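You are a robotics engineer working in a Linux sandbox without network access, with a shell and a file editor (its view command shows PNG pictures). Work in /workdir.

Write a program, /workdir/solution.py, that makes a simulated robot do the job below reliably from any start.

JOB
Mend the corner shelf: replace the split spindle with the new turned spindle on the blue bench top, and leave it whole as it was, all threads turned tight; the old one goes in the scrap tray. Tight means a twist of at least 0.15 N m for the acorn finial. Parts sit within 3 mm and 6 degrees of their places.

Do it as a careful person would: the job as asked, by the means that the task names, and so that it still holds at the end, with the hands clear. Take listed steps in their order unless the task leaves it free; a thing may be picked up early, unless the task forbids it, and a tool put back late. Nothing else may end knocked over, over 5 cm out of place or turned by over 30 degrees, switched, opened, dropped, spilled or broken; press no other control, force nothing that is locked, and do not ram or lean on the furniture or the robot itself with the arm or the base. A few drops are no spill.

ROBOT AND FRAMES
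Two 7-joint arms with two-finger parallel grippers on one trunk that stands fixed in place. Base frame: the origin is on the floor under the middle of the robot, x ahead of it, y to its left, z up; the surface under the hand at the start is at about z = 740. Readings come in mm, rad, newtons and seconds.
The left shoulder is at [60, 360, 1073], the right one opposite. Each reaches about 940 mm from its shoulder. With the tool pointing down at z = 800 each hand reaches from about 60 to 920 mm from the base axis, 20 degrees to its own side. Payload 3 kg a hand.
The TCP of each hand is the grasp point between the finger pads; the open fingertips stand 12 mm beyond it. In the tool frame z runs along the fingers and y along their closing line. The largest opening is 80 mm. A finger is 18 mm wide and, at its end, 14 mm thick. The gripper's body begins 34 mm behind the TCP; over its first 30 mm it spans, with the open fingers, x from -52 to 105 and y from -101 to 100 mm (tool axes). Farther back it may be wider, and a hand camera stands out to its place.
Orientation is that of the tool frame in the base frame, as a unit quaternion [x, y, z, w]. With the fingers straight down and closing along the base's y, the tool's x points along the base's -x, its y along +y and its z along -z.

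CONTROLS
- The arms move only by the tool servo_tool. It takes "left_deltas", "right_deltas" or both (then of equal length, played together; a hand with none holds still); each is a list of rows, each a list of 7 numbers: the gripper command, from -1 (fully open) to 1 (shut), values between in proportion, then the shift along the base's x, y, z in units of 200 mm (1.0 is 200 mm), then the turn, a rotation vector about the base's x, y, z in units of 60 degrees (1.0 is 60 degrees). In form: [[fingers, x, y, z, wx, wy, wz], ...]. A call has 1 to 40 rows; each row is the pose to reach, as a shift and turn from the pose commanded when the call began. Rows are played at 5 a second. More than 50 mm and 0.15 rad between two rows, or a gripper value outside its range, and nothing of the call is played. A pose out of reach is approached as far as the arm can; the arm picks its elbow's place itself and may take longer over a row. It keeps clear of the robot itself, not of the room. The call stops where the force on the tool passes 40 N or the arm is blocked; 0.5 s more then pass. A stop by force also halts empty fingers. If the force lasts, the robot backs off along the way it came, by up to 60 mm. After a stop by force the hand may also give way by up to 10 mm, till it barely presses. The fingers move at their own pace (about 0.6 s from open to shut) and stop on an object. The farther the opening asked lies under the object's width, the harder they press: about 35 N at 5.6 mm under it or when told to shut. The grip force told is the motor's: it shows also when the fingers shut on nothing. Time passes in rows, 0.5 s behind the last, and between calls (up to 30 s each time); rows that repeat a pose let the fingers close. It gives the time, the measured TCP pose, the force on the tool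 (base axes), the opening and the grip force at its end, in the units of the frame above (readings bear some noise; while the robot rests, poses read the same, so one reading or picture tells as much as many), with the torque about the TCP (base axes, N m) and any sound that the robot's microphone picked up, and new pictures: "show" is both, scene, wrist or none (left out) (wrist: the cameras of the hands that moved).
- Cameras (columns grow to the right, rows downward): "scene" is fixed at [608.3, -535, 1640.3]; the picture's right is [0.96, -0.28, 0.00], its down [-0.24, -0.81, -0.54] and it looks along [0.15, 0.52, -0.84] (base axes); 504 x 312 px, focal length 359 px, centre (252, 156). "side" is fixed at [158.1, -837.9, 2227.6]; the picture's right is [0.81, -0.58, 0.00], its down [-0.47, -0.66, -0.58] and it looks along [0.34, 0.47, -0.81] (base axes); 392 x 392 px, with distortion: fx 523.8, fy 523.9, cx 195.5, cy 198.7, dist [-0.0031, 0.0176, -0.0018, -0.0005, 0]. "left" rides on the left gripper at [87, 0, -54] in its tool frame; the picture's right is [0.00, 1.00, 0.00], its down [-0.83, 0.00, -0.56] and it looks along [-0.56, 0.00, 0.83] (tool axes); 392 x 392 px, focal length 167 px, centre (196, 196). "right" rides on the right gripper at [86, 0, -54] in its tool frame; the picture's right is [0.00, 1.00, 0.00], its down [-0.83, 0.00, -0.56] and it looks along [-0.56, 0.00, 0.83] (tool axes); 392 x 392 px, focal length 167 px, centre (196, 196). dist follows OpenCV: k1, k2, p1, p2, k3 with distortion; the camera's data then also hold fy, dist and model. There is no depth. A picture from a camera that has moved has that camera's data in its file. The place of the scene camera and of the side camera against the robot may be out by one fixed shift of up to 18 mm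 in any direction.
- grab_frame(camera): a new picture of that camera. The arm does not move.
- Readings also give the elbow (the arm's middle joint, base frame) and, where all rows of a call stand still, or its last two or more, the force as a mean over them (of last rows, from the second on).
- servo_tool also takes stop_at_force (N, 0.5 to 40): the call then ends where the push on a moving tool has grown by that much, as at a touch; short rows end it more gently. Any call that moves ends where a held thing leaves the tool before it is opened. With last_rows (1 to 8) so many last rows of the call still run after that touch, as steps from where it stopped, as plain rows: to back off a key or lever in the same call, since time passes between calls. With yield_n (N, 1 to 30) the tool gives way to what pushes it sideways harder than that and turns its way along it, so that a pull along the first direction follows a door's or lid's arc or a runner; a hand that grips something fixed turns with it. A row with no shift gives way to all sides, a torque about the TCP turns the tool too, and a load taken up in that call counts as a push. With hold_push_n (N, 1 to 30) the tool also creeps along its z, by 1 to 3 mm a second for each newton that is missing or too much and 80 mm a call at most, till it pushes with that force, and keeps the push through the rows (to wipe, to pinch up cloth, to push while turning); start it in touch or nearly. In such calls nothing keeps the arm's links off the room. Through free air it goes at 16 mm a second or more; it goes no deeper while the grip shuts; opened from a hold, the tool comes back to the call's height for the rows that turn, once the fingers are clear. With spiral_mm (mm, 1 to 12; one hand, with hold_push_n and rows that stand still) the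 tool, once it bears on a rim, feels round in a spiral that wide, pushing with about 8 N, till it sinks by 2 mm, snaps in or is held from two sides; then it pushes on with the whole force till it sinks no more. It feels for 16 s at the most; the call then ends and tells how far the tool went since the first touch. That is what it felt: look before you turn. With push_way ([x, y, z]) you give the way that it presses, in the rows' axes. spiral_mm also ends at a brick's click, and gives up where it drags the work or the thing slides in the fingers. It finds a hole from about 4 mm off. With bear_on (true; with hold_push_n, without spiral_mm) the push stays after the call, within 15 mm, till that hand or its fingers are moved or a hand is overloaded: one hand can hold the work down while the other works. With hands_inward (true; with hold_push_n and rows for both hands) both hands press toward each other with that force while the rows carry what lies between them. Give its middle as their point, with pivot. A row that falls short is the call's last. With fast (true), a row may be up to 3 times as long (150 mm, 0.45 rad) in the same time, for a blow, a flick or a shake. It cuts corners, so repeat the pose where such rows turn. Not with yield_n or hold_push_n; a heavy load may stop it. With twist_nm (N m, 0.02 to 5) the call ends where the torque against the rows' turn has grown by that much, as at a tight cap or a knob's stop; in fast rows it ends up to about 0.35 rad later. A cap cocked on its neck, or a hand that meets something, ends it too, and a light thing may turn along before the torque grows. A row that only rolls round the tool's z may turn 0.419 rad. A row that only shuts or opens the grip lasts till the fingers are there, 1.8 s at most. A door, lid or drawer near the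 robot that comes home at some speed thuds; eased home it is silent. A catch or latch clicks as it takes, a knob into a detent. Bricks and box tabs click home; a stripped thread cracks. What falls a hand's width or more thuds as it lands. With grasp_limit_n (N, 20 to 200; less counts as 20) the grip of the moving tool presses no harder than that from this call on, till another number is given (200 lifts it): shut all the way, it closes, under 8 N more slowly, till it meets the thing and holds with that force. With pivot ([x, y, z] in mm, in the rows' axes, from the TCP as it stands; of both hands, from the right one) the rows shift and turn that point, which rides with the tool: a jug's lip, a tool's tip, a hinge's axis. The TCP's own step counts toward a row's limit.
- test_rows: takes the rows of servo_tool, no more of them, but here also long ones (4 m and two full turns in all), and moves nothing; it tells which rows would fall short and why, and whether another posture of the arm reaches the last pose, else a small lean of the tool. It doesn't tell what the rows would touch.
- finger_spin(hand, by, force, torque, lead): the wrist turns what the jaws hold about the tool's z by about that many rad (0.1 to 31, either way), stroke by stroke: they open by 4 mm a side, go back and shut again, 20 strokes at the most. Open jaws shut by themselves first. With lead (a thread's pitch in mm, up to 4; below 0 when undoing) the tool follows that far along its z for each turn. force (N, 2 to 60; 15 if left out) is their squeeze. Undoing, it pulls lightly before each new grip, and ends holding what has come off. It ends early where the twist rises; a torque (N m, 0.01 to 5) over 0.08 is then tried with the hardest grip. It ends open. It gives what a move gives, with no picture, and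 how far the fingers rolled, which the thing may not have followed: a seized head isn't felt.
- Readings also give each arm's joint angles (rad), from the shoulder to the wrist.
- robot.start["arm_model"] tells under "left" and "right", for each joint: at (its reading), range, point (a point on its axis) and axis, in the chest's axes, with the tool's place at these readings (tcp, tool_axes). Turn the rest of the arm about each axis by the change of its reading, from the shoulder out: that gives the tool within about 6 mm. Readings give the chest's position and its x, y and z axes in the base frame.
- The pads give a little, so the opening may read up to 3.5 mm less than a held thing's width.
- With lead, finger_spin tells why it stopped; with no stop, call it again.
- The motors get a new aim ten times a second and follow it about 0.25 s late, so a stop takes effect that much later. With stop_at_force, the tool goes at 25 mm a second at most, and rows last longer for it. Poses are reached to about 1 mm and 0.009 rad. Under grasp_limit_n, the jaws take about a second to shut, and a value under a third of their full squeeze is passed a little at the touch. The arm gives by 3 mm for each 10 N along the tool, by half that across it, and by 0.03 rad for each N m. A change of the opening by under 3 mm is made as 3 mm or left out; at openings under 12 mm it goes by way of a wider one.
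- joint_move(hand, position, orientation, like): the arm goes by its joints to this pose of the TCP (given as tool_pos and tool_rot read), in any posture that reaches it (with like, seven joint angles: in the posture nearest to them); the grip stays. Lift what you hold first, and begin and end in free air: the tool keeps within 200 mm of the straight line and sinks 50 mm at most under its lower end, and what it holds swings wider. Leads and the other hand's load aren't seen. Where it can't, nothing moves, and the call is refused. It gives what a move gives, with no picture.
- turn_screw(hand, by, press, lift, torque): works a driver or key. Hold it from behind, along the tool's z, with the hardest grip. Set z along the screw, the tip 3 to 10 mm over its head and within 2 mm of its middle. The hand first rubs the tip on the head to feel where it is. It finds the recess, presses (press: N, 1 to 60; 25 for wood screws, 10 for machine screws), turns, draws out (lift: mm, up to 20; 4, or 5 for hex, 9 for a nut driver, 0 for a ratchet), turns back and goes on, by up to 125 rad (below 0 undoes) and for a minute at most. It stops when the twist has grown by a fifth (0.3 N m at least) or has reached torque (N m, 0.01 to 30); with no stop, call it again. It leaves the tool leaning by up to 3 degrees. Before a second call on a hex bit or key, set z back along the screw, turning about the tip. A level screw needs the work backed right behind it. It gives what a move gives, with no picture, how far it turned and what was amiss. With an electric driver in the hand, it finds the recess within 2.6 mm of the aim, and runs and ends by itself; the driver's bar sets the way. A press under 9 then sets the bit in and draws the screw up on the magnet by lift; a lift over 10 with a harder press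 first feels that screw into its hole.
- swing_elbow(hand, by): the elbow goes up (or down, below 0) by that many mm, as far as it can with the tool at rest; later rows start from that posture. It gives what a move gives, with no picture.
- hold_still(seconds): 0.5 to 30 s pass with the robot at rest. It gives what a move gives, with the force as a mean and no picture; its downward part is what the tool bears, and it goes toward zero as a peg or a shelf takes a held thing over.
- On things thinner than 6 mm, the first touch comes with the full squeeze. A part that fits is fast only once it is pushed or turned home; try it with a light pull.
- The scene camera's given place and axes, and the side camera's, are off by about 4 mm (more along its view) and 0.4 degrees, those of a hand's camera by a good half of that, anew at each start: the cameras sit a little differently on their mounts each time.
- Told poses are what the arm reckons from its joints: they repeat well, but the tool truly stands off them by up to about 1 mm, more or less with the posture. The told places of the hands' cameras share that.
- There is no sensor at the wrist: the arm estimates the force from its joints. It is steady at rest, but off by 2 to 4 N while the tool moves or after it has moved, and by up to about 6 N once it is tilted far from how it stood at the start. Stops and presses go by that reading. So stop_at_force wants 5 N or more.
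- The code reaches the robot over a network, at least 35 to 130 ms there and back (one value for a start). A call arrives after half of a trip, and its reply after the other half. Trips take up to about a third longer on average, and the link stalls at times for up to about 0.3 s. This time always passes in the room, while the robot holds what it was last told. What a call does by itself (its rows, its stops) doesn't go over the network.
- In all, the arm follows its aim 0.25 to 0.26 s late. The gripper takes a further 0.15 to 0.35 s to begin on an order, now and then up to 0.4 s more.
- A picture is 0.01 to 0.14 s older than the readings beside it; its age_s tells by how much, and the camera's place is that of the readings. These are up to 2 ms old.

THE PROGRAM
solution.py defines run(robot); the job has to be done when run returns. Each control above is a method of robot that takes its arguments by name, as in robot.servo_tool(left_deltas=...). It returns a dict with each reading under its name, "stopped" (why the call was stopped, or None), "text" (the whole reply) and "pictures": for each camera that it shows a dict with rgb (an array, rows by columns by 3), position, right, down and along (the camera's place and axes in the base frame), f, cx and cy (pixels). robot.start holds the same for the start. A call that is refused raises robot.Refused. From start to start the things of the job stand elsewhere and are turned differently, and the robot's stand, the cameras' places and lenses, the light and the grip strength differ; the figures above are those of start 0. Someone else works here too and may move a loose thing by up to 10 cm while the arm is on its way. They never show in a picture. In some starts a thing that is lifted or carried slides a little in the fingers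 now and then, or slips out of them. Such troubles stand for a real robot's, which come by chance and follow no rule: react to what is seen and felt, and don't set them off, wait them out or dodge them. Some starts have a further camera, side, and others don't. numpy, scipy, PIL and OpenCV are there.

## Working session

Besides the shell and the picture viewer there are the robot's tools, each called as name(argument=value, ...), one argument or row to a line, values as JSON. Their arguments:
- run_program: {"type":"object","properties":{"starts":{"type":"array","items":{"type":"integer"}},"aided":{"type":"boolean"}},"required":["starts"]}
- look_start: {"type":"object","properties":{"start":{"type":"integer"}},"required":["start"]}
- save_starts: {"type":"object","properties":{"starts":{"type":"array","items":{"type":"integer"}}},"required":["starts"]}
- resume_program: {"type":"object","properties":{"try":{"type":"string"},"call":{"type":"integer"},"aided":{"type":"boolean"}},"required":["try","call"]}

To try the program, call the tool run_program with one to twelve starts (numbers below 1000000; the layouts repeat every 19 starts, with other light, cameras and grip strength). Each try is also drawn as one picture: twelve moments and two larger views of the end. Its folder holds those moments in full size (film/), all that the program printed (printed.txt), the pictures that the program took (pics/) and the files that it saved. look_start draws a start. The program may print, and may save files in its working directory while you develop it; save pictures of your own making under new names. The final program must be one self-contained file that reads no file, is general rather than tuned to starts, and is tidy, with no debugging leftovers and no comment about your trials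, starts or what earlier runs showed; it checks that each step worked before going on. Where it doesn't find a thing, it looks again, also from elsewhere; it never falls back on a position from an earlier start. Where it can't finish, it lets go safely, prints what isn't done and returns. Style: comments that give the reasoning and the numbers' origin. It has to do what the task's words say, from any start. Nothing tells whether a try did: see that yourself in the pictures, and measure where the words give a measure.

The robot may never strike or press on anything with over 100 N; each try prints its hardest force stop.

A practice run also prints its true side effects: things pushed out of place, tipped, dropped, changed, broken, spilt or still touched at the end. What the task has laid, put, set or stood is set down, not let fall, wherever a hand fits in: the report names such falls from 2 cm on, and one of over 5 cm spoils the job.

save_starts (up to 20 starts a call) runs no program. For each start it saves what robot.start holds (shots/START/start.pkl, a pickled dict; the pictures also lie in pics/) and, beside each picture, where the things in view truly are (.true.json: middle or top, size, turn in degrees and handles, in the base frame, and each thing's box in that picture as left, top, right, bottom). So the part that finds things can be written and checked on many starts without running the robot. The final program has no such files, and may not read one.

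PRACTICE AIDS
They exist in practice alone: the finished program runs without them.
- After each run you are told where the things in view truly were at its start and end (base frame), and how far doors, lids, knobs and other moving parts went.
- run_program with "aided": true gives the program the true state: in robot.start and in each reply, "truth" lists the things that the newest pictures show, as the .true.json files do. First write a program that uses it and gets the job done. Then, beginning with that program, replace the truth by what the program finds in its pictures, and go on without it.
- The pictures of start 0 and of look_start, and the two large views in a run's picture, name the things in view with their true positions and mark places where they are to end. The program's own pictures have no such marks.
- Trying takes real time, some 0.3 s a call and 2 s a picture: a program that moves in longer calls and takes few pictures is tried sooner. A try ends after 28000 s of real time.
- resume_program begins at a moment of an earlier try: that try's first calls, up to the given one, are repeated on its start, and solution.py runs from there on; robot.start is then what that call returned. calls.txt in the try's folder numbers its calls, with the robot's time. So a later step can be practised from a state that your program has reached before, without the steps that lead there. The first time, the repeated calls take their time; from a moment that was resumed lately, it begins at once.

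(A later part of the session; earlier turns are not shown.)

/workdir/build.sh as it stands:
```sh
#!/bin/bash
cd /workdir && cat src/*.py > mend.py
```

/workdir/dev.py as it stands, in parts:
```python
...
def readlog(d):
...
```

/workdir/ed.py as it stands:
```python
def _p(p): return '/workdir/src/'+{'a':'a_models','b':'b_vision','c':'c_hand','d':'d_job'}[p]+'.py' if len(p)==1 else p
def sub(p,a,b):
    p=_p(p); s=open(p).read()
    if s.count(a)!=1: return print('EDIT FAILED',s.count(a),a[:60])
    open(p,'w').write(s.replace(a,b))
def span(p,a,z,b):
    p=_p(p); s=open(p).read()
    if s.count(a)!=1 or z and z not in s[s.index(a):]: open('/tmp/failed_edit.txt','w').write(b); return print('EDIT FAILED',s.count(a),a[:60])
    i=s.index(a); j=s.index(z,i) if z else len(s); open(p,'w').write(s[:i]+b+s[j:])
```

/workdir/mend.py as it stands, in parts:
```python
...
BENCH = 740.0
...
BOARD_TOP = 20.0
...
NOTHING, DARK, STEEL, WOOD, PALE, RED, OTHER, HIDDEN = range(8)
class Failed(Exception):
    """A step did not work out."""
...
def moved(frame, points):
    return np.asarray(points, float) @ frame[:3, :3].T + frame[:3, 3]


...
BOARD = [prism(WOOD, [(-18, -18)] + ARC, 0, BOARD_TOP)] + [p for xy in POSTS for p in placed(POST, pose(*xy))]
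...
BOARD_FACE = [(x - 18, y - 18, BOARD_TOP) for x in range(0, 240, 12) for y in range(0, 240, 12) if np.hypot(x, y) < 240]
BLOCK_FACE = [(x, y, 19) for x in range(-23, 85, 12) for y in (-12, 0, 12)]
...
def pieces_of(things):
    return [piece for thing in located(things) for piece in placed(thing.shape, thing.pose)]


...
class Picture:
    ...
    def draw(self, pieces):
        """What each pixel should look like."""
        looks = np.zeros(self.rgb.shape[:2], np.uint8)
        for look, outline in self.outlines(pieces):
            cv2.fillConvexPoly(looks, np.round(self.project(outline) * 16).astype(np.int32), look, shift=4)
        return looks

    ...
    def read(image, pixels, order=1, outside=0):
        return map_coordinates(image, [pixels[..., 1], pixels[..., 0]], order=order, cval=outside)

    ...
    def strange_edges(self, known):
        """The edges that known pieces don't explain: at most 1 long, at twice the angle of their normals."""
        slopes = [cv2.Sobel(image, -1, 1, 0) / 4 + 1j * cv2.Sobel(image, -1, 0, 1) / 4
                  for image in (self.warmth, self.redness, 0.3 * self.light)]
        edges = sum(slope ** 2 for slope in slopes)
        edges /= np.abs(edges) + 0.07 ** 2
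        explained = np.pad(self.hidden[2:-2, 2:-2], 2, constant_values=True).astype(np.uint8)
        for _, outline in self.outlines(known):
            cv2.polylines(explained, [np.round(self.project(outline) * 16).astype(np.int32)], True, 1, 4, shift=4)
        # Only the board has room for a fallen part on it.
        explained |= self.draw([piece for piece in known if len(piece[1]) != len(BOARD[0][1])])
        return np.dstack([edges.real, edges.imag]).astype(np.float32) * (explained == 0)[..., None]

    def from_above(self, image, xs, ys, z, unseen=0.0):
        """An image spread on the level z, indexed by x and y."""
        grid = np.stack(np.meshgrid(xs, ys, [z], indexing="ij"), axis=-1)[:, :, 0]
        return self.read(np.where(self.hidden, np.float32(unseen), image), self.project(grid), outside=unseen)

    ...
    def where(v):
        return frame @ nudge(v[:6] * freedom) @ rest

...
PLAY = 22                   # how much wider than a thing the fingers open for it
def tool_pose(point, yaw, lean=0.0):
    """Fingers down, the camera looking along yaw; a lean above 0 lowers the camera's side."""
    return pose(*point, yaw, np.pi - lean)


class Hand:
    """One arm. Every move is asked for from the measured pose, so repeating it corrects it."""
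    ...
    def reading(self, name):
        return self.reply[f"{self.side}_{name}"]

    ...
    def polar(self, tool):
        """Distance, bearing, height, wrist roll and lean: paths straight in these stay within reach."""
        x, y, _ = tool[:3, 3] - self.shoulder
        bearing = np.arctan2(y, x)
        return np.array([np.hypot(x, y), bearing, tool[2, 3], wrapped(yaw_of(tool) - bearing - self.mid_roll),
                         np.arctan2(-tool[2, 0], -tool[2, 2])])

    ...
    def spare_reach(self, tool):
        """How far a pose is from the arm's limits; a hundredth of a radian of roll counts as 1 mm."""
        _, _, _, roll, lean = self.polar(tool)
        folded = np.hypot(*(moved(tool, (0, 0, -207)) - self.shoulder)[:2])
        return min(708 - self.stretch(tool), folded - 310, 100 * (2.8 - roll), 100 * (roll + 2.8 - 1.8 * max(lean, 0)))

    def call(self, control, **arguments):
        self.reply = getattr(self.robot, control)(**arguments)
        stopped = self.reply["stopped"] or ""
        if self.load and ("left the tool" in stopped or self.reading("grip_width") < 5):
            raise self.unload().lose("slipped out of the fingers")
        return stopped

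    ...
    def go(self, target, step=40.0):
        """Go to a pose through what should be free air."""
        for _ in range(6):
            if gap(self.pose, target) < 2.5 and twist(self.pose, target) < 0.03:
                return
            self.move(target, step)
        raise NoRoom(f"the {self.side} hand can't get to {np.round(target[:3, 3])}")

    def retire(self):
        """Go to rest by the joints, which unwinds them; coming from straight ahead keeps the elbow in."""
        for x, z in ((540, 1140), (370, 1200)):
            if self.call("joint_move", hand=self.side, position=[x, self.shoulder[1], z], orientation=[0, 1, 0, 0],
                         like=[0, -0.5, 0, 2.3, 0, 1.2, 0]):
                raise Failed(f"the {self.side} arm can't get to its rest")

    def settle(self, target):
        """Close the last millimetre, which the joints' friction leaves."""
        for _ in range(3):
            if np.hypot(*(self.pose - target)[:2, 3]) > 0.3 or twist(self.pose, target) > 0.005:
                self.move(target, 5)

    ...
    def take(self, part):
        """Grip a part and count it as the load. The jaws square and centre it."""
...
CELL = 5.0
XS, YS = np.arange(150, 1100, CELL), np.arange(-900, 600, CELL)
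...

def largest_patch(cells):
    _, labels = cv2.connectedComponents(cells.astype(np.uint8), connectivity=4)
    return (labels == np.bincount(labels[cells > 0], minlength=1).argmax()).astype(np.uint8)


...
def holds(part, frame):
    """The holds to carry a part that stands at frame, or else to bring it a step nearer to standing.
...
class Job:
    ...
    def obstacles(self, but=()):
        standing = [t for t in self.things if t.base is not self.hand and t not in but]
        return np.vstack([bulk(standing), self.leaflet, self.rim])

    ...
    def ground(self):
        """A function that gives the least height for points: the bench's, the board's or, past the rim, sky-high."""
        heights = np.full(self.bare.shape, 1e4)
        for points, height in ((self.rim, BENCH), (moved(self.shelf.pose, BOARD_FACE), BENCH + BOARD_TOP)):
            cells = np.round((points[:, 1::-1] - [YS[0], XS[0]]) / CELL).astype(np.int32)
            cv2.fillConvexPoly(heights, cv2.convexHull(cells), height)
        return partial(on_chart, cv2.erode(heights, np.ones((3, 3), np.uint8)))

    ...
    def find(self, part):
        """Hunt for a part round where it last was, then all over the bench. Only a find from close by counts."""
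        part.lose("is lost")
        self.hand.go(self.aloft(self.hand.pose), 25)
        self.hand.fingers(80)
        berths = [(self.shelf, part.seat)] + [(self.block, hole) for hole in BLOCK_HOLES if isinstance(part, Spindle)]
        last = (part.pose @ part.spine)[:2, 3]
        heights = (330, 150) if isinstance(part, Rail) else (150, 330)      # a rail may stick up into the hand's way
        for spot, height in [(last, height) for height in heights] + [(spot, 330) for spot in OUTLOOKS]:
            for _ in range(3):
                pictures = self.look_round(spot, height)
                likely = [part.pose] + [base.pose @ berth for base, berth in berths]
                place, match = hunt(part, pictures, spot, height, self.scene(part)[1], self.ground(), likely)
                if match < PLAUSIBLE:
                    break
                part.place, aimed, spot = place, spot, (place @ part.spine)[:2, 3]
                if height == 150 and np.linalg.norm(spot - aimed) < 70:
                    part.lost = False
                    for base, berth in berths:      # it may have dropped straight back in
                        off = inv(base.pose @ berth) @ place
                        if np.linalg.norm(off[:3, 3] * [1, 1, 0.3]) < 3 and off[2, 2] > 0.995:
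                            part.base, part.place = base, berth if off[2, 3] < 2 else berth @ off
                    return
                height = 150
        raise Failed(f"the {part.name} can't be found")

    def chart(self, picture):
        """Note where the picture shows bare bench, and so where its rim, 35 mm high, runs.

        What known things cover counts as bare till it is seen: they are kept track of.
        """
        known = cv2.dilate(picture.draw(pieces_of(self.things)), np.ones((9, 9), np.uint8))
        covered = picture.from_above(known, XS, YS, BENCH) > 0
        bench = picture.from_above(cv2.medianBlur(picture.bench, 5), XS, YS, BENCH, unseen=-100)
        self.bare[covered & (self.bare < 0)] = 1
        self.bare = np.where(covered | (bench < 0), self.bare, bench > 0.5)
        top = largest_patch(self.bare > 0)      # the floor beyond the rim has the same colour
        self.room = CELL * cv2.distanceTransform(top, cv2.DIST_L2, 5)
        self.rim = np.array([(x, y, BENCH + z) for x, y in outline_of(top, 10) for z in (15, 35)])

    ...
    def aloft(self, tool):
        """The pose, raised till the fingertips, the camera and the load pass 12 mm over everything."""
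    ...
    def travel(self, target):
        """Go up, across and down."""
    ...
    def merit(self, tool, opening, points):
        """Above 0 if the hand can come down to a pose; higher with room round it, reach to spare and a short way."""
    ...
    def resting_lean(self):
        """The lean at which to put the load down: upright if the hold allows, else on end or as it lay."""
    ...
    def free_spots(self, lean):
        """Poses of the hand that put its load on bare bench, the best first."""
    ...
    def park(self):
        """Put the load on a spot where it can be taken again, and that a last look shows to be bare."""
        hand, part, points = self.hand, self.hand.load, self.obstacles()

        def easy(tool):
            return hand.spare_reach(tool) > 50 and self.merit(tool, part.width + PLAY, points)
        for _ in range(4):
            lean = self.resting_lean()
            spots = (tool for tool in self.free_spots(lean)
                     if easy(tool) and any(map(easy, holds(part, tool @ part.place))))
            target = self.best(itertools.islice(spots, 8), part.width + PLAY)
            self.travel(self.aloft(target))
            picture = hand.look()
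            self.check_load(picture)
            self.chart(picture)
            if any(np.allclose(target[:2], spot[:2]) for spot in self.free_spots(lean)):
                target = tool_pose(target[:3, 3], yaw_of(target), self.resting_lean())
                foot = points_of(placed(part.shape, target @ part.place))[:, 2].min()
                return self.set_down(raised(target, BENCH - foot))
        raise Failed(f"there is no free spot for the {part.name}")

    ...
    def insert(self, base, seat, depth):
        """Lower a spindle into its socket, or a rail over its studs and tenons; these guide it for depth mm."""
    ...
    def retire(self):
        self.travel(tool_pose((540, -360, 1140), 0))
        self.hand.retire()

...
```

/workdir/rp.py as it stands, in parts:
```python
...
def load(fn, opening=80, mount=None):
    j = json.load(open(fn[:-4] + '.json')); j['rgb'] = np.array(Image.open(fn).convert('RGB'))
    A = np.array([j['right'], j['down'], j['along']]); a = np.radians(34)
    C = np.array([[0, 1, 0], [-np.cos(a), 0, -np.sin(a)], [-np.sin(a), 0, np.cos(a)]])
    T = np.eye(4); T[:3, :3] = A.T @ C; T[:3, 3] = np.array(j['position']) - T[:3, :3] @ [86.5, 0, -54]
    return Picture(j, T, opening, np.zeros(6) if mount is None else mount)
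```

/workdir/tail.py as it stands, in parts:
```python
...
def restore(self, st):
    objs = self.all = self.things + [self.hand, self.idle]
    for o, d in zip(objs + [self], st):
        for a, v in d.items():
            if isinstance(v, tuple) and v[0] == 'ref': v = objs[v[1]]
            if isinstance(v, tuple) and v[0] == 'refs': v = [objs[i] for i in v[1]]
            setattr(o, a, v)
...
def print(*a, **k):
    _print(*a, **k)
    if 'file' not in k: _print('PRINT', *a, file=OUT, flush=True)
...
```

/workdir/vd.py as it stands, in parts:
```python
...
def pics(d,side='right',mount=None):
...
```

View /workdir/pics/m1.png

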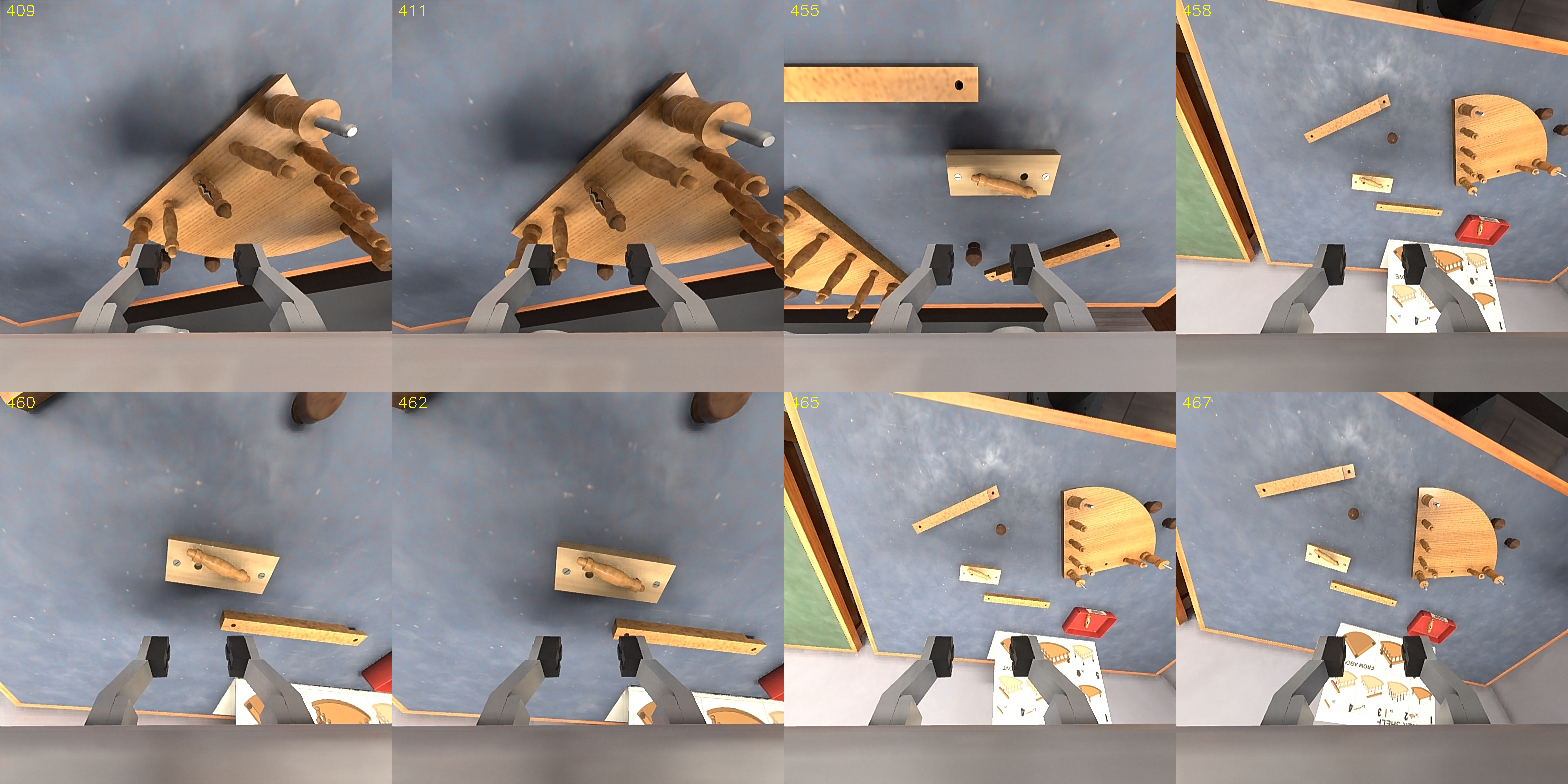

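```bash
cd /workdir && python - <<'E'
from dev import *
L=readlog('runs/070_start710')
last=None
for i,(n,k,v) in enumerate(L):
    for t in v.get('truth') or []:
        if t['name']=='turned spindle' and 'centre' in t and t['centre'][1]<-200:
            if t['centre']!=last or 170<i<410 and t['centre'][2]>780: print(i,t['centre'],t['tilt'],end='; ')
            last=t['centre']
E
echo; sed -n '218,271p' runs/070_start710/out.txt | grep -v "held rail 0\.[0-5]" | cut -c1-150; cat hv.py | head -40
```

```text
0 [615.0, -260.0, 789.0] 0; 171 [615.0, -260.0, 789.0] 0; 172 [615.0, -260.0, 789.0] 0; 173 [615.0, -260.0, 789.0] 0; 174 [615.0, -260.0, 789.0] 0; 175 [615.0, -260.0, 789.0] 0; 176 [615.0, -260.0, 789.0] 0; 177 [615.0, -260.0, 789.0] 0; 178 [615.0, -260.0, 789.0] 0; 179 [615.0, -260.0, 789.0] 0; 180 [615.0, -260.0, 789.0] 0; 181 [615.0, -260.0, 789.0] 0; 182 [615.0, -260.0, 789.0] 0; 183 [615.0, -260.0, 789.0] 0; 184 [615.0, -260.0, 789.0] 0; 185 [615.0, -260.0, 789.0] 0; 186 [615.0, -260.0, 789.0] 0; 187 [615.0, -260.0, 789.0] 0; 188 [615.0, -260.0, 789.0] 0; 189 [615.0, -260.0, 789.0] 0; 190 [615.0, -260.0, 789.0] 0; 191 [615.0, -260.0, 789.0] 0; 192 [615.0, -260.0, 789.0] 0; 193 [615.0, -260.0, 789.0] 0; 194 [615.0, -260.0, 789.0] 0; 195 [615.0, -260.0, 789.0] 0; 196 [615.0, -260.0, 789.0] 0; 197 [615.0, -260.0, 789.0] 0; 198 [615.0, -260.0, 789.0] 0; 199 [615.0, -260.0, 789.0] 0; 200 [615.0, -260.0, 789.0] 0; 201 [615.0, -260.0, 789.0] 0; 202 [615.0, -260.0, 789.0] 0; 203 [615.0, -260.0, 789.0] 0; 204 [615.0, -260.0, 789.0] 0; 205 [615.0, -260.0, 789.0] 0; 206 [615.0, -260.0, 789.0] 0; 207 [615.0, -260.0, 789.0] 0; 208 [615.0, -260.0, 789.0] 0; 209 [615.0, -260.0, 789.0] 0; 210 [615.0, -260.0, 789.0] 0; 211 [615.0, -260.0, 789.0] 0; 212 [615.0, -260.0, 789.0]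 0; 213 [615.0, -260.0, 789.0] 0; 214 [615.0, -260.0, 789.0] 0; 215 [615.0, -260.0, 789.0] 0; 216 [615.0, -260.0, 789.0] 0; 217 [615.0, -260.0, 789.0] 0; 218 [615.0, -260.0, 789.0] 0; 219 [615.0, -260.0, 789.0] 0; 220 [615.0, -260.0, 789.0] 0; 221 [615.0, -260.0, 789.0] 0; 222 [615.0, -260.0, 789.0] 0; 223 [615.0, -260.0, 789.0] 0; 224 [615.0, -260.0, 789.0] 0; 225 [615.0, -260.0, 789.0] 0; 226 [615.0, -260.0, 789.0] 0; 227 [615.0, -260.0, 789.0] 0; 228 [615.0, -260.0, 789.0] 0; 229 [615.0, -260.0, 789.0] 0; 230 [615.0, -260.0, 789.0] 0; 231 [615.0, -260.0, 789.0] 0; 232 [615.0, -260.0, 789.0] 0; 233 [615.0, -260.0, 789.0] 0; 234 [615.0, -260.0, 789.0] 0; 235 [615.0, -260.0, 789.0] 0; 236 [615.0, -260.0, 789.0] 0; 237 [615.0, -260.0, 789.0] 0; 238 [615.0, -260.0, 789.0] 0; 239 [615.0, -260.0, 789.0] 0; 240 [615.0, -260.0, 789.0] 0; 241 [615.0, -260.0, 789.0] 0; 242 [615.0, -260.0, 789.0] 0; 243 [615.0, -260.0, 789.0] 0; 244 [615.0, -260.0, 789.0] 0; 245 [615.0, -260.0, 789.0] 0; 246 [615.0, -260.0, 789.0] 0; 247 [615.0, -260.0, 789.0] 0; 248 [615.0, -260.0, 789.0] 0; 249 [615.0, -260.0, 789.0] 0; 250 [615.0, -260.0, 789.0] 0; 251 [615.0, -260.0, 789.0] 0; 252 [615.0, -260.0, 789.0] 0; 253 [615.0, -260.0, 789.0] 0; 254 [615.0, -260.0, 789.0] 0; 255 [615.0, -260.0, 789.0] 0; 256 [615.0, -260.0, 789.0] 0; 257 [615.0, -260.0, 789.0] 0; 258 [615.0, -260.0, 789.0] 0; 259 [615.0, -260.0, 789.0] 0; 260 [615.0, -260.0, 789.0] 0; 261 [615.0, -260.0, 789.0] 0; 262 [615.0, -260.0, 789.0] 0; 263 [615.0, -260.0, 789.0] 0; 264 [615.0, -260.0, 789.0] 0; 265 [615.0, -260.0, 789.0] 0; 266 [615.0, -260.0, 789.0] 0; 267 [615.0, -260.0, 789.0] 0; 268 [615.0, -260.0, 789.0] 0; 269 [615.0, -260.0, 789.0] 0; 270 [615.0, -260.0, 789.0] 0; 271 [615.0, -260.0, 789.0] 0; 272 [615.0, -260.0, 789.0]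 0; 273 [615.0, -260.0, 789.0] 0; 274 [615.0, -260.0, 789.0] 0; 275 [615.0, -260.0, 789.0] 0; 276 [615.0, -260.0, 789.0] 0; 277 [615.0, -260.0, 789.0] 0; 278 [615.0, -260.0, 789.0] 0; 279 [615.0, -260.0, 789.0] 0; 280 [615.0, -260.0, 789.0] 0; 281 [615.0, -260.0, 789.0] 0; 282 [615.0, -260.0, 789.0] 0; 283 [615.0, -260.0, 789.0] 0; 284 [615.0, -260.0, 789.0] 0; 285 [615.0, -260.0, 789.0] 0; 286 [615.0, -260.0, 789.0] 0; 287 [615.0, -260.0, 789.0] 0; 288 [615.0, -260.0, 789.0] 0; 289 [615.0, -260.0, 789.0] 0; 290 [615.0, -260.0, 789.0] 0; 291 [615.0, -260.0, 789.0] 0; 292 [615.0, -260.0, 789.0] 0; 293 [615.0, -260.0, 789.0] 0; 294 [615.0, -260.0, 789.0] 0; 295 [615.0, -260.0, 789.0] 0; 296 [615.0, -260.0, 789.0] 0; 297 [615.0, -260.0, 789.0] 0; 298 [615.0, -260.0, 789.0] 0; 299 [615.0, -260.0, 789.0] 0; 300 [615.0, -260.0, 789.0] 0; 301 [615.0, -260.0, 789.0] 0; 302 [615.0, -260.0, 789.0] 0; 303 [615.0, -260.0, 789.0] 0; 304 [615.0, -260.0, 789.0] 0; 305 [615.0, -260.0, 789.0] 0; 306 [615.0, -260.0, 789.0] 0; 307 [615.0, -260.0, 789.0] 0; 308 [615.0, -260.0, 789.0] 0; 309 [615.0, -260.0, 789.0] 0; 310 [615.0, -260.0, 789.0] 0; 311 [615.0, -260.0, 789.0] 0; 312 [615.0, -260.0, 789.0] 0; 313 [615.0, -260.0, 789.0] 0; 314 [615.0, -260.0, 789.0] 0; 315 [615.0, -260.0, 789.0] 0; 316 [615.0, -260.0, 789.0] 0; 317 [615.0, -260.0, 789.0] 0; 318 [615.0, -260.0, 789.0] 0; 319 [615.0, -260.0, 789.0] 0; 320 [615.0, -260.0, 789.0] 0; 321 [615.0, -260.0, 789.0] 0; 322 [615.0, -260.0, 789.0] 0; 323 [615.0, -260.0, 789.0] 0; 324 [615.0, -260.0, 789.0] 0; 325 [615.0, -260.0, 789.0] 0; 326 [615.0, -260.0, 789.0] 0; 327 [615.0, -260.0, 789.0] 0; 328 [615.0, -260.0, 789.0] 0; 329 [615.0, -260.0, 789.0] 0; 330 [615.0, -260.0, 789.0] 0; 331 [615.0, -260.0, 789.0] 0; 332 [615.0, -260.0, 789.0]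 0; 333 [615.0, -260.0, 789.0] 0; 334 [615.0, -260.0, 789.0] 0; 335 [615.0, -260.0, 789.0] 0; 336 [615.0, -260.0, 789.0] 0; 337 [615.0, -260.0, 789.0] 0; 338 [615.0, -260.0, 789.0] 0; 339 [615.0, -260.0, 789.0] 0; 340 [608.0, -288.0, 767.0] 90; 
   .190 514s r 6 [443.6, -149.3, 874.0] q3 2.841 q7 -3.644 F [-0.9, 0.1, 1.0] w 79.8 0.1  right hand out of reach, approached as far as the arm can: r
   .191 515s r 2 [441.1, -149.8, 873.8] q3 2.873 q7 -3.663 F [-0.5, 1.7, 1.3] w 79.8 0.1  right hand out of reach, approached as far as the arm can: r
   .192 516s r 2 [439.5, -150.8, 874.9] q3 2.868 q7 -3.651 F [-0.1, 1.5, 0.6] w 79.8 0.1  right hand out of reach, approached as far as the arm can: r
   .193 516s r 2 [437.1, -150.2, 874.9] q3 2.848 q7 -3.616 F [-0.1, 1.1, 0.7] w 79.8 0.1  right hand out of reach, approached as far as the arm can: r
   .194 517s r 2 [435.3, -151.5, 875.2] q3 2.866 q7 -3.649 F [-0.6, 1.9, 1.0] w 79.8 0.0  right hand out of reach, approached as far as the arm can: r
   .195 518s r 2 [433.0, -151.1, 875.9] q3 2.878 q7 -3.663 F [-0.7, -0.2, 0.1] w 79.8 0.2  right hand out of reach, approached as far as the arm can: 
PRINT Trying to take off the upper rail: the right hand can't get to [ 424. -156.  868.]
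   .196 523s r 22 [520.6, -292.0, 1062.5] q3 2.416 q7 -0.712 F [-1.5, -0.8, 0.4] w 79.8 0.0  
   .197 526s r 10 [540.1, -359.5, 1140.1] q3 2.382 q7 0.208 F [-1.4, -0.5, -0.1] w 79.8 0.0  
   .198 531s r 0 [539.9, -359.7, 1139.7] q3 -0.22 q7 0.045 F [-1.4, 0.5, 0.8] w 79.8 0.0 {'position': [540, np.float64(-360.0), 1140], 'orientation': 
   .199 533s r 0 [370.2, -360.1, 1200.3] q3 -0.002 q7 0.002 F [-0.8, -0.1, -0.6] w 79.8 0.1 {'position': [370, np.float64(-360.0), 1200], 'orientation
   .200 541s r 14 [602.7, -109.3, 865.5] q3 0.187 q7 0.304 F [-1.4, -1.3, 0.2] w 79.8 0.0  
  fit@201  rail 0.97 [ 504.97 -135.3   739.95 -165.15] err (array([ 0.  , -0.76, -0.05]), 'tilt', 0.4, 0) 
   .202 548s r 4 [603.6, -108.9, 804.9] q3 0.173 q7 0.297 F [-0.9, -2.2, -0.7] w 79.8 0.0  
  fit@203  rail 0.97 [ 504.89 -135.41  739.95 -165.11] err (array([-0.08, -0.87, -0.05]), 'tilt', 0.4, 0) 
   .204 552s r 1 [603.7, -108.8, 805.2] q3 0.173 q7 0.297 F [-1.3, -2.0, -0.6] w 45.8 0.1 {'grasp_limit_n': 200} 
   .205 555s r 10 [603.9, -108.9, 756.3] q3 0.166 q7 0.288 F [-2.4, -1.7, 0.7] w 45.8 0.0 {'stop_at_force': 6} 
   .206 556s r 2 [602.9, -109.4, 757.6] q3 0.169 q7 0.279 F [-1.3, -1.9, 0.7] w 45.8 0.1  
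   .207 557s r 2 [603.9, -109.2, 757.2] q3 0.166 q7 0.284 F [-1.8, -2.0, 0.4] w 45.8 0.0  
   .208 558s r 2 [602.8, -109.3, 757.1] q3 0.166 q7 0.284 F [-1.7, -1.9, -0.2] w 45.8 0.0  
   .209 559s r 1 [602.9, -109.4, 756.7] q3 0.166 q7 0.284 F [-1.6, -2.4, 0.2] w 23.8 41.9 {'grasp_limit_n': 200} 
   .210 560s r 4 [603.0, -109.2, 768.7] q3 0.168 q7 0.288 F [-1.6, -2.5, -0.6] w 23.8 41.7  
  inhand@211 upper gallery rail [72.7  0.4 76.6] tilt 0
  fit@211 held rail 0.98 [64.88  0.25 82.31] err (array([-0.07, -0.1 , -0.47]), 'tilt', 0.6, 0) 
   .212 562s r 4 [603.4, -109.2, 788.5] q3 0.171 q7 0.291 F [-1.6, -2.0, -0.6] w 23.8 42.7  
   .213 564s r 5 [603.5, -108.8, 884.9] q3 0.183 q7 0.312 F [-2.0, -1.6, -0.6] w 23.8 42.1  
   .214 566s r 9 [474.6, -350.2, 884.6] q3 0.052 q7 -0.016 F [-0.7, -0.6, 0.0] w 23.8 41.5  
   .215 569s r 9 [475.0, -349.5, 884.9] q3 0.138 q7 -0.435 F [-0.5, -2.5, -0.7] w 23.8 41.6  
  inhand@216 upper gallery rail [73.1  0.6 77.5] tilt 0
  fit@216 held rail 0.95 [65.34  0.38 83.19] err (array([ 0.15, -0.2 , -0.47]), 'tilt', 0.3, 0) 
   .217 574s r 7 [475.2, -350.2, 776.8] q3 0.098 q7 -0.284 F [-0.5, -0.9, -0.5] w 23.8 41.8 {'stop_at_force': 15} 
   .218 577s r 11 [475.0, -350.5, 756.7] q3 0.089 q7 -0.264 F [-0.8, -0.5, 1.6] w 23.8 42.0 {'stop_at_force': 6} stopped in row 11 (right hand): the f
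   .219 578s r 1 [475.0, -350.5, 756.7] q3 0.089 q7 -0.264 F [-0.7, -0.3, 0.9] w 45.8 0.1 {'grasp_limit_n': 200} 
   .220 580s r 6 [474.4, -350.6, 865.5] q3 0.129 q7 -0.408 F [-0.6, -0.9, -1.2] w 45.8 0.1  
   .221 582s r 7 [419.6, -445.0, 869.3] q3 -0.101 q7 -1.246 F [-0.4, -0.3, 0.3] w 45.8 0.2  
  fit@222  rail 0.98 [ 422.14 -440.89  740.   -120.62] err (array([ 0.13, -0.61,  0.  ]), 'tilt', 0.0, 0) 
   .223 584s r 4 [418.5, -446.9, 804.1] q3 -0.082 q7 -1.309 F [-1.3, 0.4, 0.7] w 45.8 0.0  
  fit@224  rail 1.0 [ 421.92 -440.66  740.   -120.61] err (array([-0.1 , -0.39,  0.  ]), 'tilt', 0.0, 0) 
   .225 584s r 1 [418.7, -446.9, 804.0] q3 -0.082 q7 -1.309 F [-1.5, 0.3, 0.9] w 45.8 0.2 {'grasp_limit_n': 200} 
   .226 587s r 10 [419.4, -446.7, 756.0] q3 -0.019 q7 -1.339 F [-1.7, 0.6, 0.9] w 45.8 0.0 {'stop_at_force': 6} 
   .227 588s r 2 [418.9, -445.6, 755.9] q3 -0.017 q7 -1.339 F [-1.4, 0.3, 0.6] w 45.8 0.0  
   .228 590s r 1 [418.9, -445.3, 755.9] q3 -0.003 q7 -1.344 F [-1.4, 0.0, 0.9] w 23.8 42.3 {'grasp_limit_n': 200} 
   .229 591s r 4 [419.1, -445.8, 768.3] q3 -0.014 q7 -1.339 F [-1.1, 0.3, -0.5] w 23.8 41.8  
  inhand@230 upper gallery rail [-4.2  0.3  7.3] tilt 0
  fit@230 held rail 1.0 [-5.52 -0.2  15.99] err (array([ 0.05, -0.84,  0.32]), 'tilt', 0.2, 0) 
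   .231 593s r 4 [418.7, -445.6, 787.7] q3 -0.035 q7 -1.326 F [-1.2, -0.5, -1.0] w 23.8 42.4  
   .232 594s r 5 [418.2, -445.8, 887.2] q3 -0.075 q7 -1.258 F [-1.3, 0.4, -0.6] w 23.8 42.1  
   .233 596s r 5 [419.1, -445.4, 887.2] q3 -0.14 q7 -1.765 F [-1.4, 0.3, -0.3] w 23.8 41.8  
   .234 599s r 13 [700.0, -149.8, 886.8] q3 0.035 q7 -1.241 F [-1.7, -1.7, 0.4] w 23.8 42.1  
  inhand@235 upper gallery rail [-3.8 -0.   6.8] tilt 0
  fit@235 held rail 0.94 [-5.35  0.35 16.1 ] err (array([-0.39, -0.47, -0.32]), 'tilt', 0.5, 0) 
   .236 605s r 7 [700.1, -150.7, 776.4] q3 0.04 q7 -1.232 F [-1.7, 0.3, 0.0] w 23.8 41.8 {'stop_at_force': 15} 
   .237 608s r 11 [700.4, -150.7, 756.0] q3 0.04 q7 -1.229 F [-0.6, 0.3, 2.7] w 23.8 42.4 {'stop_at_force': 6} 
   .238 609s r 1 [700.4, -150.5, 754.8] q3 0.04 q7 -1.229 F [-0.8, 0.3, 1.5] w 45.8 0.0 {'grasp_limit_n': 200} 
"re-run logged hunts: hv.py run [n,...]"
import sys,pickle,time
from vd import *
src=open('tail.py').read()
exec(src[src.index('def kind('):src.index('_fit, _search')]); exec(src[src.index('def restore('):src.index('HOOK = None')])
class R: start={}
run=sys.argv[1]; want=[int(x) for x in sys.argv[2].split(',')] if len(sys.argv)>2 else None
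P={i:(p,t) for i,p,t in pics('runs/'+run)}
f=open(f'runs/{run}/hunts.pkl','rb'); ims=[]
while True:
    try: ns,name,idx,centre,radius,mount,st,W,m=pickle.load(f)
    except EOFError: break
    if want and ns[0] not in want: continue
    job=Job(R); restore(job,st); part=job.all[idx]
    ps=[P[n][0] for n in ns]; T=sum((P[n][1] for n in ns),[]); ps[0].mount[:]=mount
    it=iter(ps); job.look_down=lambda *a: next(it); job.hand.reply={'right_tool_pos':[500,0,900],'right_tool_rot':[0,1,0,0]}
    t=time.time(); job.look_round(centre,radius)
    W2,m2=hunt(part,ps,centre,radius,job.scene(part)[1],job.ground(),[])
    print(ns[0],name,radius,'was',round(m,2),'now',round(m2,2),err(part.shape,W2,T),f'{time.time()-t:.0f}s',flush=True)
    if want: ims+=[overlay(p,placed(part.shape,W2),job.scene(part)[1],s=2) for p in ps]
if ims: sheet(ims[:4],2)
```

```bash
cd /workdir; grep -E "^ +\.(33[5-9]|34[01]) |@(33[5-9]|34[01]) " runs/070_start710/out.txt | grep -v "held rail 0\.[0-5]" | cut -c1-140 | tail -n 12; python - <<'E'
from dev import *
from mend import *
L=readlog('runs/070_start710')
class R: start={}
h=Hand(R,'right')
for i in range(336,342): h.reply=L[i][2]; print(i,h.polar(h.pose).round(2)) if 'right_tool_pos' in h.reply else 0
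E
```

```text
   .335 848s r 1 [651.2, -32.3, 756.6] q3 0.229 q7 1.005 F [-0.7, 0.1, 0.7] w 18.6 42.0 {'grasp_limit_n': 200} 
   .336 850s r 4 [651.8, -32.0, 767.9] q3 0.227 q7 1.014 F [-0.7, 0.0, 0.2] w 18.3 42.1  
  inhand@337 lower gallery rail [81.1 13.7 43.7] tilt 90
   .338 853s r 4 [651.3, -32.2, 788.0] q3 0.23 q7 1.019 F [-0.5, 0.3, 0.8] w 18.3 42.4  
   .339 855s r 5 [651.0, -32.0, 887.0] q3 0.239 q7 1.058 F [-1.0, -1.7, 0.5] w 17.7 41.9  
   .340 858s r 11 [725.3, -399.2, 887.3] q3 0.103 q7 0.588 F [-1.9, -0.6, 1.5] w 17.7 42.1  
   .341 864s r 22 [724.9, -401.2, 885.6] q3 0.279 q7 -1.504 F [-0.6, -0.4, 0.3] w 17.7 42.4  
336 [676.62   0.51 767.9   -2.07  -0.4 ]
338 [676.08   0.51 788.    -2.07  -0.4 ]
339 [675.92   0.51 887.    -2.06  -0.4 ]
340 [666.45  -0.06 887.3   -1.5   -0.4 ]
341 [666.18  -0.06 885.6    1.37  -0.41]
```

```bash
cd /workdir && grep -E "@(337|34[2-4]) " runs/070_start710/out.txt | awk '/inhand/ || ($4>0.47)' | cut -c1-140 | head -12; grep -E "^ +\.(33[0-4]|34[2-9]) |@(32[6-9]|33[0-4]) " runs/070_start710/out.txt | cut -c1-130; timeout 200 python hv.py 070_start710 482,514
```

```text
  inhand@337 lower gallery rail [81.1 13.7 43.7] tilt 90
  inhand@342 lower gallery rail [69.4  3.3 66.6] tilt 91
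  fit@342 held rail 0.62 [81.8   9.47 40.47] err (array([ 3.97, -1.15, 28.89]), 'tilt', 90.1, 91) 
  fit@342 held rail 0.99 [68.39 12.95 64.97] err (array([-0.34, -0.86,  0.37]), 'tilt', 90.4, 91) 
  fit@342 held rail 0.99 [68.24 12.94 64.95] err (array([-0.41, -0.74,  0.34]), 'tilt', 90.4, 91) 
  fit@342 held rail 0.99 [68.05 12.94 64.88] err (array([-0.5 , -0.56,  0.33]), 'tilt', 90.4, 91) 
  fit@342 held rail 0.97 [68.12 12.95 65.07] err (array([-0.44, -0.69,  0.2 ]), 'tilt', 90.4, 91) 
  fit@342 held rail 0.97 [68.08 12.94 65.08] err (array([-0.45, -0.66,  0.18]), 'tilt', 90.4, 91) 
  fit@342 held rail 0.97 [68.06 12.94 65.07] err (array([-0.46, -0.64,  0.18]), 'tilt', 90.4, 91) 
  fit@342 held rail 0.97 [67.43 12.92 64.54] err (array([-0.83,  0.06,  0.43]), 'tilt', 90.4, 91) 
  fit@342 held rail 0.97 [68.01 12.95 65.15] err (array([-0.47, -0.63,  0.11]), 'tilt', 90.4, 91) 
  fit@342 held rail 0.97 [68.02 12.94 65.14] err (array([-0.47, -0.63,  0.12]), 'tilt', 90.4, 91) 
  fit@330  rail 0.98 [605.27  46.16 752.55 -54.83] err (array([-0.18, -0.52,  0.2 ]), 'tilt', 92.2, 90) 
   .331 841s r 4 [650.8, -32.7, 805.1] q3 0.237 q7 1.023 F [-0.8, -0.5, 1.0] w 80.0 0.0  
  fit@332  rail 0.96 [605.13  46.29 752.55 -54.86] err (array([-0.32, -0.38,  0.2 ]), 'tilt', 92.2, 90) 
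   .333 844s r 1 [650.7, -32.6, 805.3] q3 0.237 q7 1.023 F [-0.9, -0.3, 0.9] w 46.1 0.0 {'grasp_limit_n': 200} 
   .334 847s r 10 [651.1, -32.4, 756.4] q3 0.229 q7 1.002 F [-1.2, -0.4, 0.7] w 46.1 0.0 {'stop_at_force': 6} 
   .343 871s r 7 [724.9, -400.3, 777.2] q3 0.202 q7 -1.335 F [-0.6, 1.0, 1.4] w 17.7 42.6 {'stop_at_force': 15} 
   .344 874s r 12 [724.9, -399.5, 756.1] q3 0.182 q7 -1.307 F [0.0, -0.3, 1.6] w 17.7 42.0 {'stop_at_force': 6} stopped in row 12 
   .345 876s r 1 [724.9, -399.4, 756.1] q3 0.182 q7 -1.309 F [0.1, -0.4, 1.2] w 39.7 0.1 {'grasp_limit_n': 200} 
   .346 878s r 6 [725.1, -399.7, 868.2] q3 0.276 q7 -1.464 F [-0.7, 0.0, 0.8] w 39.7 0.0  
   .347 879s r 5 [732.7, -413.7, 865.4] q3 0.054 q7 -0.979 F [-0.6, -0.5, 0.6] w 39.7 0.0  
   .349 881s r 4 [733.7, -416.8, 804.4] q3 0.026 q7 -0.88 F [1.0, -0.6, 0.8] w 39.7 0.1  
482 new spindle 150 was 0.85 now 0.25 (array([  22.23, -133.09,   49.45]), 'tilt', 75.8, 0) 8s
514 new spindle 150 was 0.34 now 0.18 (array([-131.95,   23.33,   78.35]), 'tilt', 104.8, 90) 8s
```

```bash
cd /workdir && python - <<'E'
from ed import *
sub('b','''        # Only the board has room for a fallen part on it.
        explained |= self.draw([piece for piece in known if len(piece[1]) != len(BOARD[0][1])])
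''','''        # Only the board and the block have room for a fallen part on them.
        explained |= self.draw([piece for piece in known if piece[0] != PALE and len(piece[1]) != len(BOARD[0][1])])
''')
sub('d','''        """A function that gives the least height for points: the bench's, the board's or, past the rim, sky-high."""
        heights = np.full(self.bare.shape, 1e4)
        for points, height in ((self.rim, BENCH), (moved(self.shelf.pose, BOARD_FACE), BENCH + BOARD_TOP)):
            cells = np.round((points[:, 1::-1] - [YS[0], XS[0]]) / CELL).astype(np.int32)
            cv2.fillConvexPoly(heights, cv2.convexHull(cells), height)
''','''        """A function that gives the height of the bench, board or block under points; past the rim it is sky-high."""
        heights = np.full(self.bare.shape, 1e4)
        for points in (self.rim, moved(self.shelf.pose, BOARD_FACE), moved(self.block.pose, BLOCK_FACE)):
            cells = np.round((points[:, 1::-1] - [YS[0], XS[0]]) / CELL).astype(np.int32)
            cv2.fillConvexPoly(heights, cv2.convexHull(cells), BENCH if points is self.rim else points[0, 2])
''')
E
./build.sh; timeout 200 python hv.py 070_start710 482,506,514; python - <<'E'
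import glob,pickle
for r in sorted(glob.glob('/workdir/runs/0[56]*/hunts.pkl')):
    f=open(r,'rb'); o=[]
    while True:
        try: h=pickle.load(f)
        except Exception: break
        o.append(f"{h[0][0]}:{h[1][:3]}:{h[-1]:.2f}")
    if any('new' in x or 'spl' in x for x in o): print(r.split('/')[3],*[x for x in o if 'new' in x or 'spl' in x])
E
nproc
```

```text
482 new spindle 150 was 0.85 now 0.93 (array([-0.35, -0.06, -1.13]), 'tilt', 90.9, 90) 6s
506 new spindle 330 was 0.48 now 0.87 (array([ 0.58, -0.58, -1.92]), 'tilt', 91.4, 90) 7s
514 new spindle 150 was 0.34 now 0.93 (array([-0.27, -0.3 , -0.87]), 'tilt', 90.1, 90) 6s
050_start313 23:spl:0.46 31:spl:0.33 39:spl:0.00 47:spl:0.86 55:spl:0.85 71:spl:0.96
059_start500 265:spl:0.92 312:new:0.96 346:new:0.89
059_start504 301:spl:0.94 351:new:0.97 376:new:0.98 424:new:0.26 432:new:0.48 440:new:0.31 448:new:0.42 461:new:0.34 469:new:0.37 477:new:0.30 485:new:0.47 493:new:0.00 503:new:0.27 511:new:0.49 519:new:0.27 527:new:0.41 535:new:0.33 543:new:0.39 551:new:0.32 559:new:0.47 567:new:0.35 576:new:0.29 584:new:0.47 592:new:0.30 600:new:0.43 613:new:0.31 621:new:0.39 629:new:0.30 637:new:0.47 645:new:0.29
062_start500 229:spl:0.92 276:new:0.97 312:new:0.86
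062_start502 238:spl:0.90 282:new:0.98 318:new:0.86
062_start504 260:spl:0.94 309:new:0.99 346:new:0.94
062_start507 242:spl:0.94 288:new:0.99 325:new:0.90
2
```

```bash
cd /workdir && python - <<'E'
from ed import *
sub('d','''def largest_patch(cells):
''','''def covered(picture, things):
    """The cells of the chart that things hide in a picture."""
    looks = cv2.dilate(picture.draw(pieces_of(things)), np.ones((9, 9), np.uint8))
    return picture.from_above(looks, XS, YS, BENCH) > 0


def largest_patch(cells):
''')
sub('d','''        known = cv2.dilate(picture.draw(pieces_of(self.things)), np.ones((9, 9), np.uint8))
        covered = picture.from_above(known, XS, YS, BENCH) > 0
        bench = picture.from_above(cv2.medianBlur(picture.bench, 5), XS, YS, BENCH, unseen=-100)
        self.bare[covered & (self.bare < 0)] = 1
        self.bare = np.where(covered | (bench < 0), self.bare, bench > 0.5)
''','''        known = covered(picture, self.things)
        bench = picture.from_above(cv2.medianBlur(picture.bench, 5), XS, YS, BENCH, unseen=-100)
        self.bare[known & (self.bare < 0)] = 1
        self.bare = np.where(known | (bench < 0), self.bare, bench > 0.5)
''')
sub('d','''                    part.lost = False
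                    for base, berth in berths:      # it may have dropped straight back in
                        off = inv(base.pose @ berth) @ place
                        if np.linalg.norm(off[:3, 3] * [1, 1, 0.3]) < 3 and off[2, 2] > 0.995:
                            part.base, part.place = base, berth if off[2, 3] < 2 else berth @ off
                    return
                height = 150
        raise Failed(f"the {part.name} can't be found")
''','''                    return self.note_find(part, berths, pictures)
                height = 150
        raise Failed(f"the {part.name} can't be found")

    def note_find(self, part, berths, pictures):
        """A lost part may have dropped straight back into a berth. It was also charted as something strange."""
        part.lost = False
        for base, berth in berths:
            off = inv(base.pose @ berth) @ part.pose
            if np.linalg.norm(off[:3, 3] * [1, 1, 0.3]) < 3 and off[2, 2] > 0.995:
                part.base, part.place = base, berth if off[2, 3] < 2 else berth @ off
        self.bare[np.any([covered(picture, [part]) for picture in pictures], axis=0)] = -1
        for picture in pictures:
            self.chart(picture)
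''')
sub('d','''    def retire(self):
        self.travel(tool_pose((540, -360, 1140), 0))
        self.hand.retire()

    def unwind(self):
        """Much turning winds the first and third joints up against each other, which shortens the arm's reach."""
        if abs(self.hand.reading("joint angles")[2]) > 1.2:
            self.retire()
''','''    def retire(self):
        self.hand.go(self.aloft(self.hand.pose), 25)
        with suppress(NoRoom):      # a joint at its end may bar the straight way
            self.travel(tool_pose((540, -360, 1140), 0))
        self.hand.retire()

    def unwind(self):
        """Turning and leaning wind the third and fifth joints towards their ends, which shortens the arm's reach."""
        joints = np.abs(self.hand.reading("joint angles"))
        if joints[2] > 1.2 or joints[4] > 2:
            self.retire()
''')
E
./build.sh; awk 'length>120' mend.py; cat > t35.py <<'E'
import sys,pickle,time
from vd import *
from dev import readlog
src=open('tail.py').read()
exec(src[src.index('def restore('):src.index('HOOK = None')])
class R: start={}
run='070_start713'
P={i:(p,t) for i,p,t in pics('runs/'+run)}; L=readlog('runs/'+run)
f=open(f'runs/{run}/hunts.pkl','rb')
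while True:
    try: h=pickle.load(f)
    except EOFError: break
ns,name,idx,centre,radius,mount,st,W,m=h
ims=[]
for fix in (0,1):
    job=Job(R); restore(job,pickle.loads(pickle.dumps(st))); part=job.all[idx]; ps=[P[n][0] for n in ns]; ps[0].mount[:]=mount
    part.place=W; part.lost=False
    if fix: job.note_find(part,[],ps)
    hand=job.hand; hand.reply=L[203][2]; hand.grip=lambda *a:True; hand.take(part); hand.reply=L[206][2]
    points=job.obstacles(); lean=job.resting_lean()
    easy=lambda tool: hand.spare_reach(tool) > 50 and job.merit(tool, part.width + PLAY, points)
    fs=job.free_spots(lean); a=[t for t in fs if easy(t)]; b=[t for t in a if any(map(easy,holds(part,t@part.place)))]
    c=[t for t in fs if hand.spare_reach(t)>20 and hand.spare_reach(holds(part,t@part.place)[0])>20]
    print(fix,round(lean,2),len(fs),len(a),len(b),len(c),[(t[:2,3].round().tolist(),round(hand.polar(t)[3],1)) for t in b[:6]])
    ims.append(np.uint8(job.bare*127+127))
cv2.imwrite('pics/m1.png',np.hstack(ims))
E
python t35.py
```

```text
0 0.75 1096 416 0 80 []
1 0.75 1752 701 11 142 [([525.0, -550.0], np.float64(-0.9)), ([550.0, -550.0], np.float64(2.2)), ([550.0, -550.0], np.float64(-0.9)), ([525.0, -575.0], np.float64(-0.9)), ([550.0, -575.0], np.float64(2.2)), ([550.0, -575.0], np.float64(-0.9))]
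```

View /workdir/pics/m1.png

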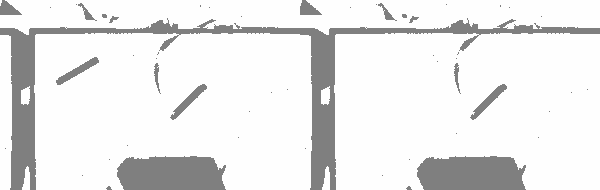

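```bash
cd /workdir && python - <<'E'
from ed import *
sub('d','''        def easy(tool):
            return hand.spare_reach(tool) > 50 and self.merit(tool, part.width + PLAY, points)
''','''        def easy(tool, spare):
            return hand.spare_reach(tool) > spare and self.merit(tool, part.width + PLAY, points)
''')
sub('d','''            spots = (tool for tool in self.free_spots(lean)
                     if easy(tool) and any(map(easy, holds(part, tool @ part.place))))
''','''            spots = (tool for spare in (50, 25) for tool in self.free_spots(lean)
                     if easy(tool, spare) and any(easy(hold, spare) for hold in holds(part, tool @ part.place)))
''')
E
./build.sh; (cat mend.py; cat <<'E'


def run(robot):
    job=Job(robot); h=job.hand; job.idle.retire()
    def rep(t): print(t,h.reply['clock'],h.reading('tool_pos'),np.round(h.reading('joint angles'),2))
    T=tool_pose((712,-471,1053),np.radians(174),-0.76)
    import sys; sys.path.insert(0,'/workdir')
    from dev import readlog
    v=readlog('/workdir/runs/070_start711')[333][2]
    h.call('joint_move',hand='right',position=v['right_tool_pos'],orientation=v['right_tool_rot'],like=v['right_joint angles']); rep('in')
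    job.unwind(); rep('out')
E
) > solution.py
```

```text
(no output)
```

run_program(
  starts=[711],
  aided=true,
)

```text
start 711: the program ran to its end; ended at 20 s after 11 calls; force stops 0; side effects: none; picture: runs/071_start711/film.png
truly, at the start (base frame, mm): galleried corner shelf middle [499.0, -57.0, 793.0], turned 142.0 degrees; turned spindle middle [602.0, -10.0, 790.0], turned 142.0 degrees; turned spindle middle [615.0, -310.0, 789.0], turned -90.0 degrees; turned spindle middle [525.0, 51.0, 790.0], turned 142.0 degrees; turned spindle middle [610.0, -79.0, 790.0], turned 142.0 degrees; turned spindle middle [580.0, -118.0, 790.0], turned 142.0 degrees; turned spindle middle [549.0, -157.0, 790.0], turned 142.0 degrees; lower gallery rail middle [562.0, 22.0, 829.0], turned 142.0 degrees; upper gallery rail middle [579.0, -119.0, 829.0], turned -128.0 degrees; acorn finial middle [641.0, -40.0, 857.0], turned 142.0 degrees; acorn finial middle [486.0, 81.0, 857.0], turned 142.0 degrees; acorn finial middle [519.0, -195.0, 857.0], turned 142.0 degrees; split spindle middle [563.0, 21.0, 790.0], turned 142.0 degrees; scrap tray top [615.0, 280.0, 744.0], turned -90.0 degrees; scrap tray middle [615.0, 280.0, 757.0], turned -90.0 degrees
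truly, at the end (base frame, mm): galleried corner shelf middle [499.0, -57.0, 793.0], turned 142.0 degrees; turned spindle middle [602.0, -10.0, 790.0], turned 142.0 degrees; turned spindle middle [615.0, -310.0, 789.0], turned -90.0 degrees; turned spindle middle [525.0, 51.0, 790.0], turned 142.0 degrees; turned spindle middle [610.0, -79.0, 790.0], turned 142.0 degrees; turned spindle middle [580.0, -118.0, 790.0], turned 142.0 degrees; turned spindle middle [549.0, -157.0, 790.0], turned 142.0 degrees; lower gallery rail middle [562.0, 22.0, 829.0], turned 142.0 degrees; upper gallery rail middle [579.0, -119.0, 829.0], turned -128.0 degrees; acorn finial middle [641.0, -40.0, 857.0], turned 142.0 degrees; acorn finial middle [486.0, 81.0, 857.0], turned 142.0 degrees; acorn finial middle [519.0, -195.0, 857.0], turned 142.0 degrees; split spindle middle [563.0, 21.0, 790.0], turned 142.0 degrees; scrap tray top [615.0, 280.0, 744.0], turned -90.0 degrees
in 8.5 [710.1, -471.4, 1052.0] [-0.39  0.46  0.35  1.48  2.78 -0.57 -2.84]
out 20.0 [369.7, -359.7, 1199.9] [ 0.   -0.8   0.    2.44  0.    1.49 -0.  ]
```

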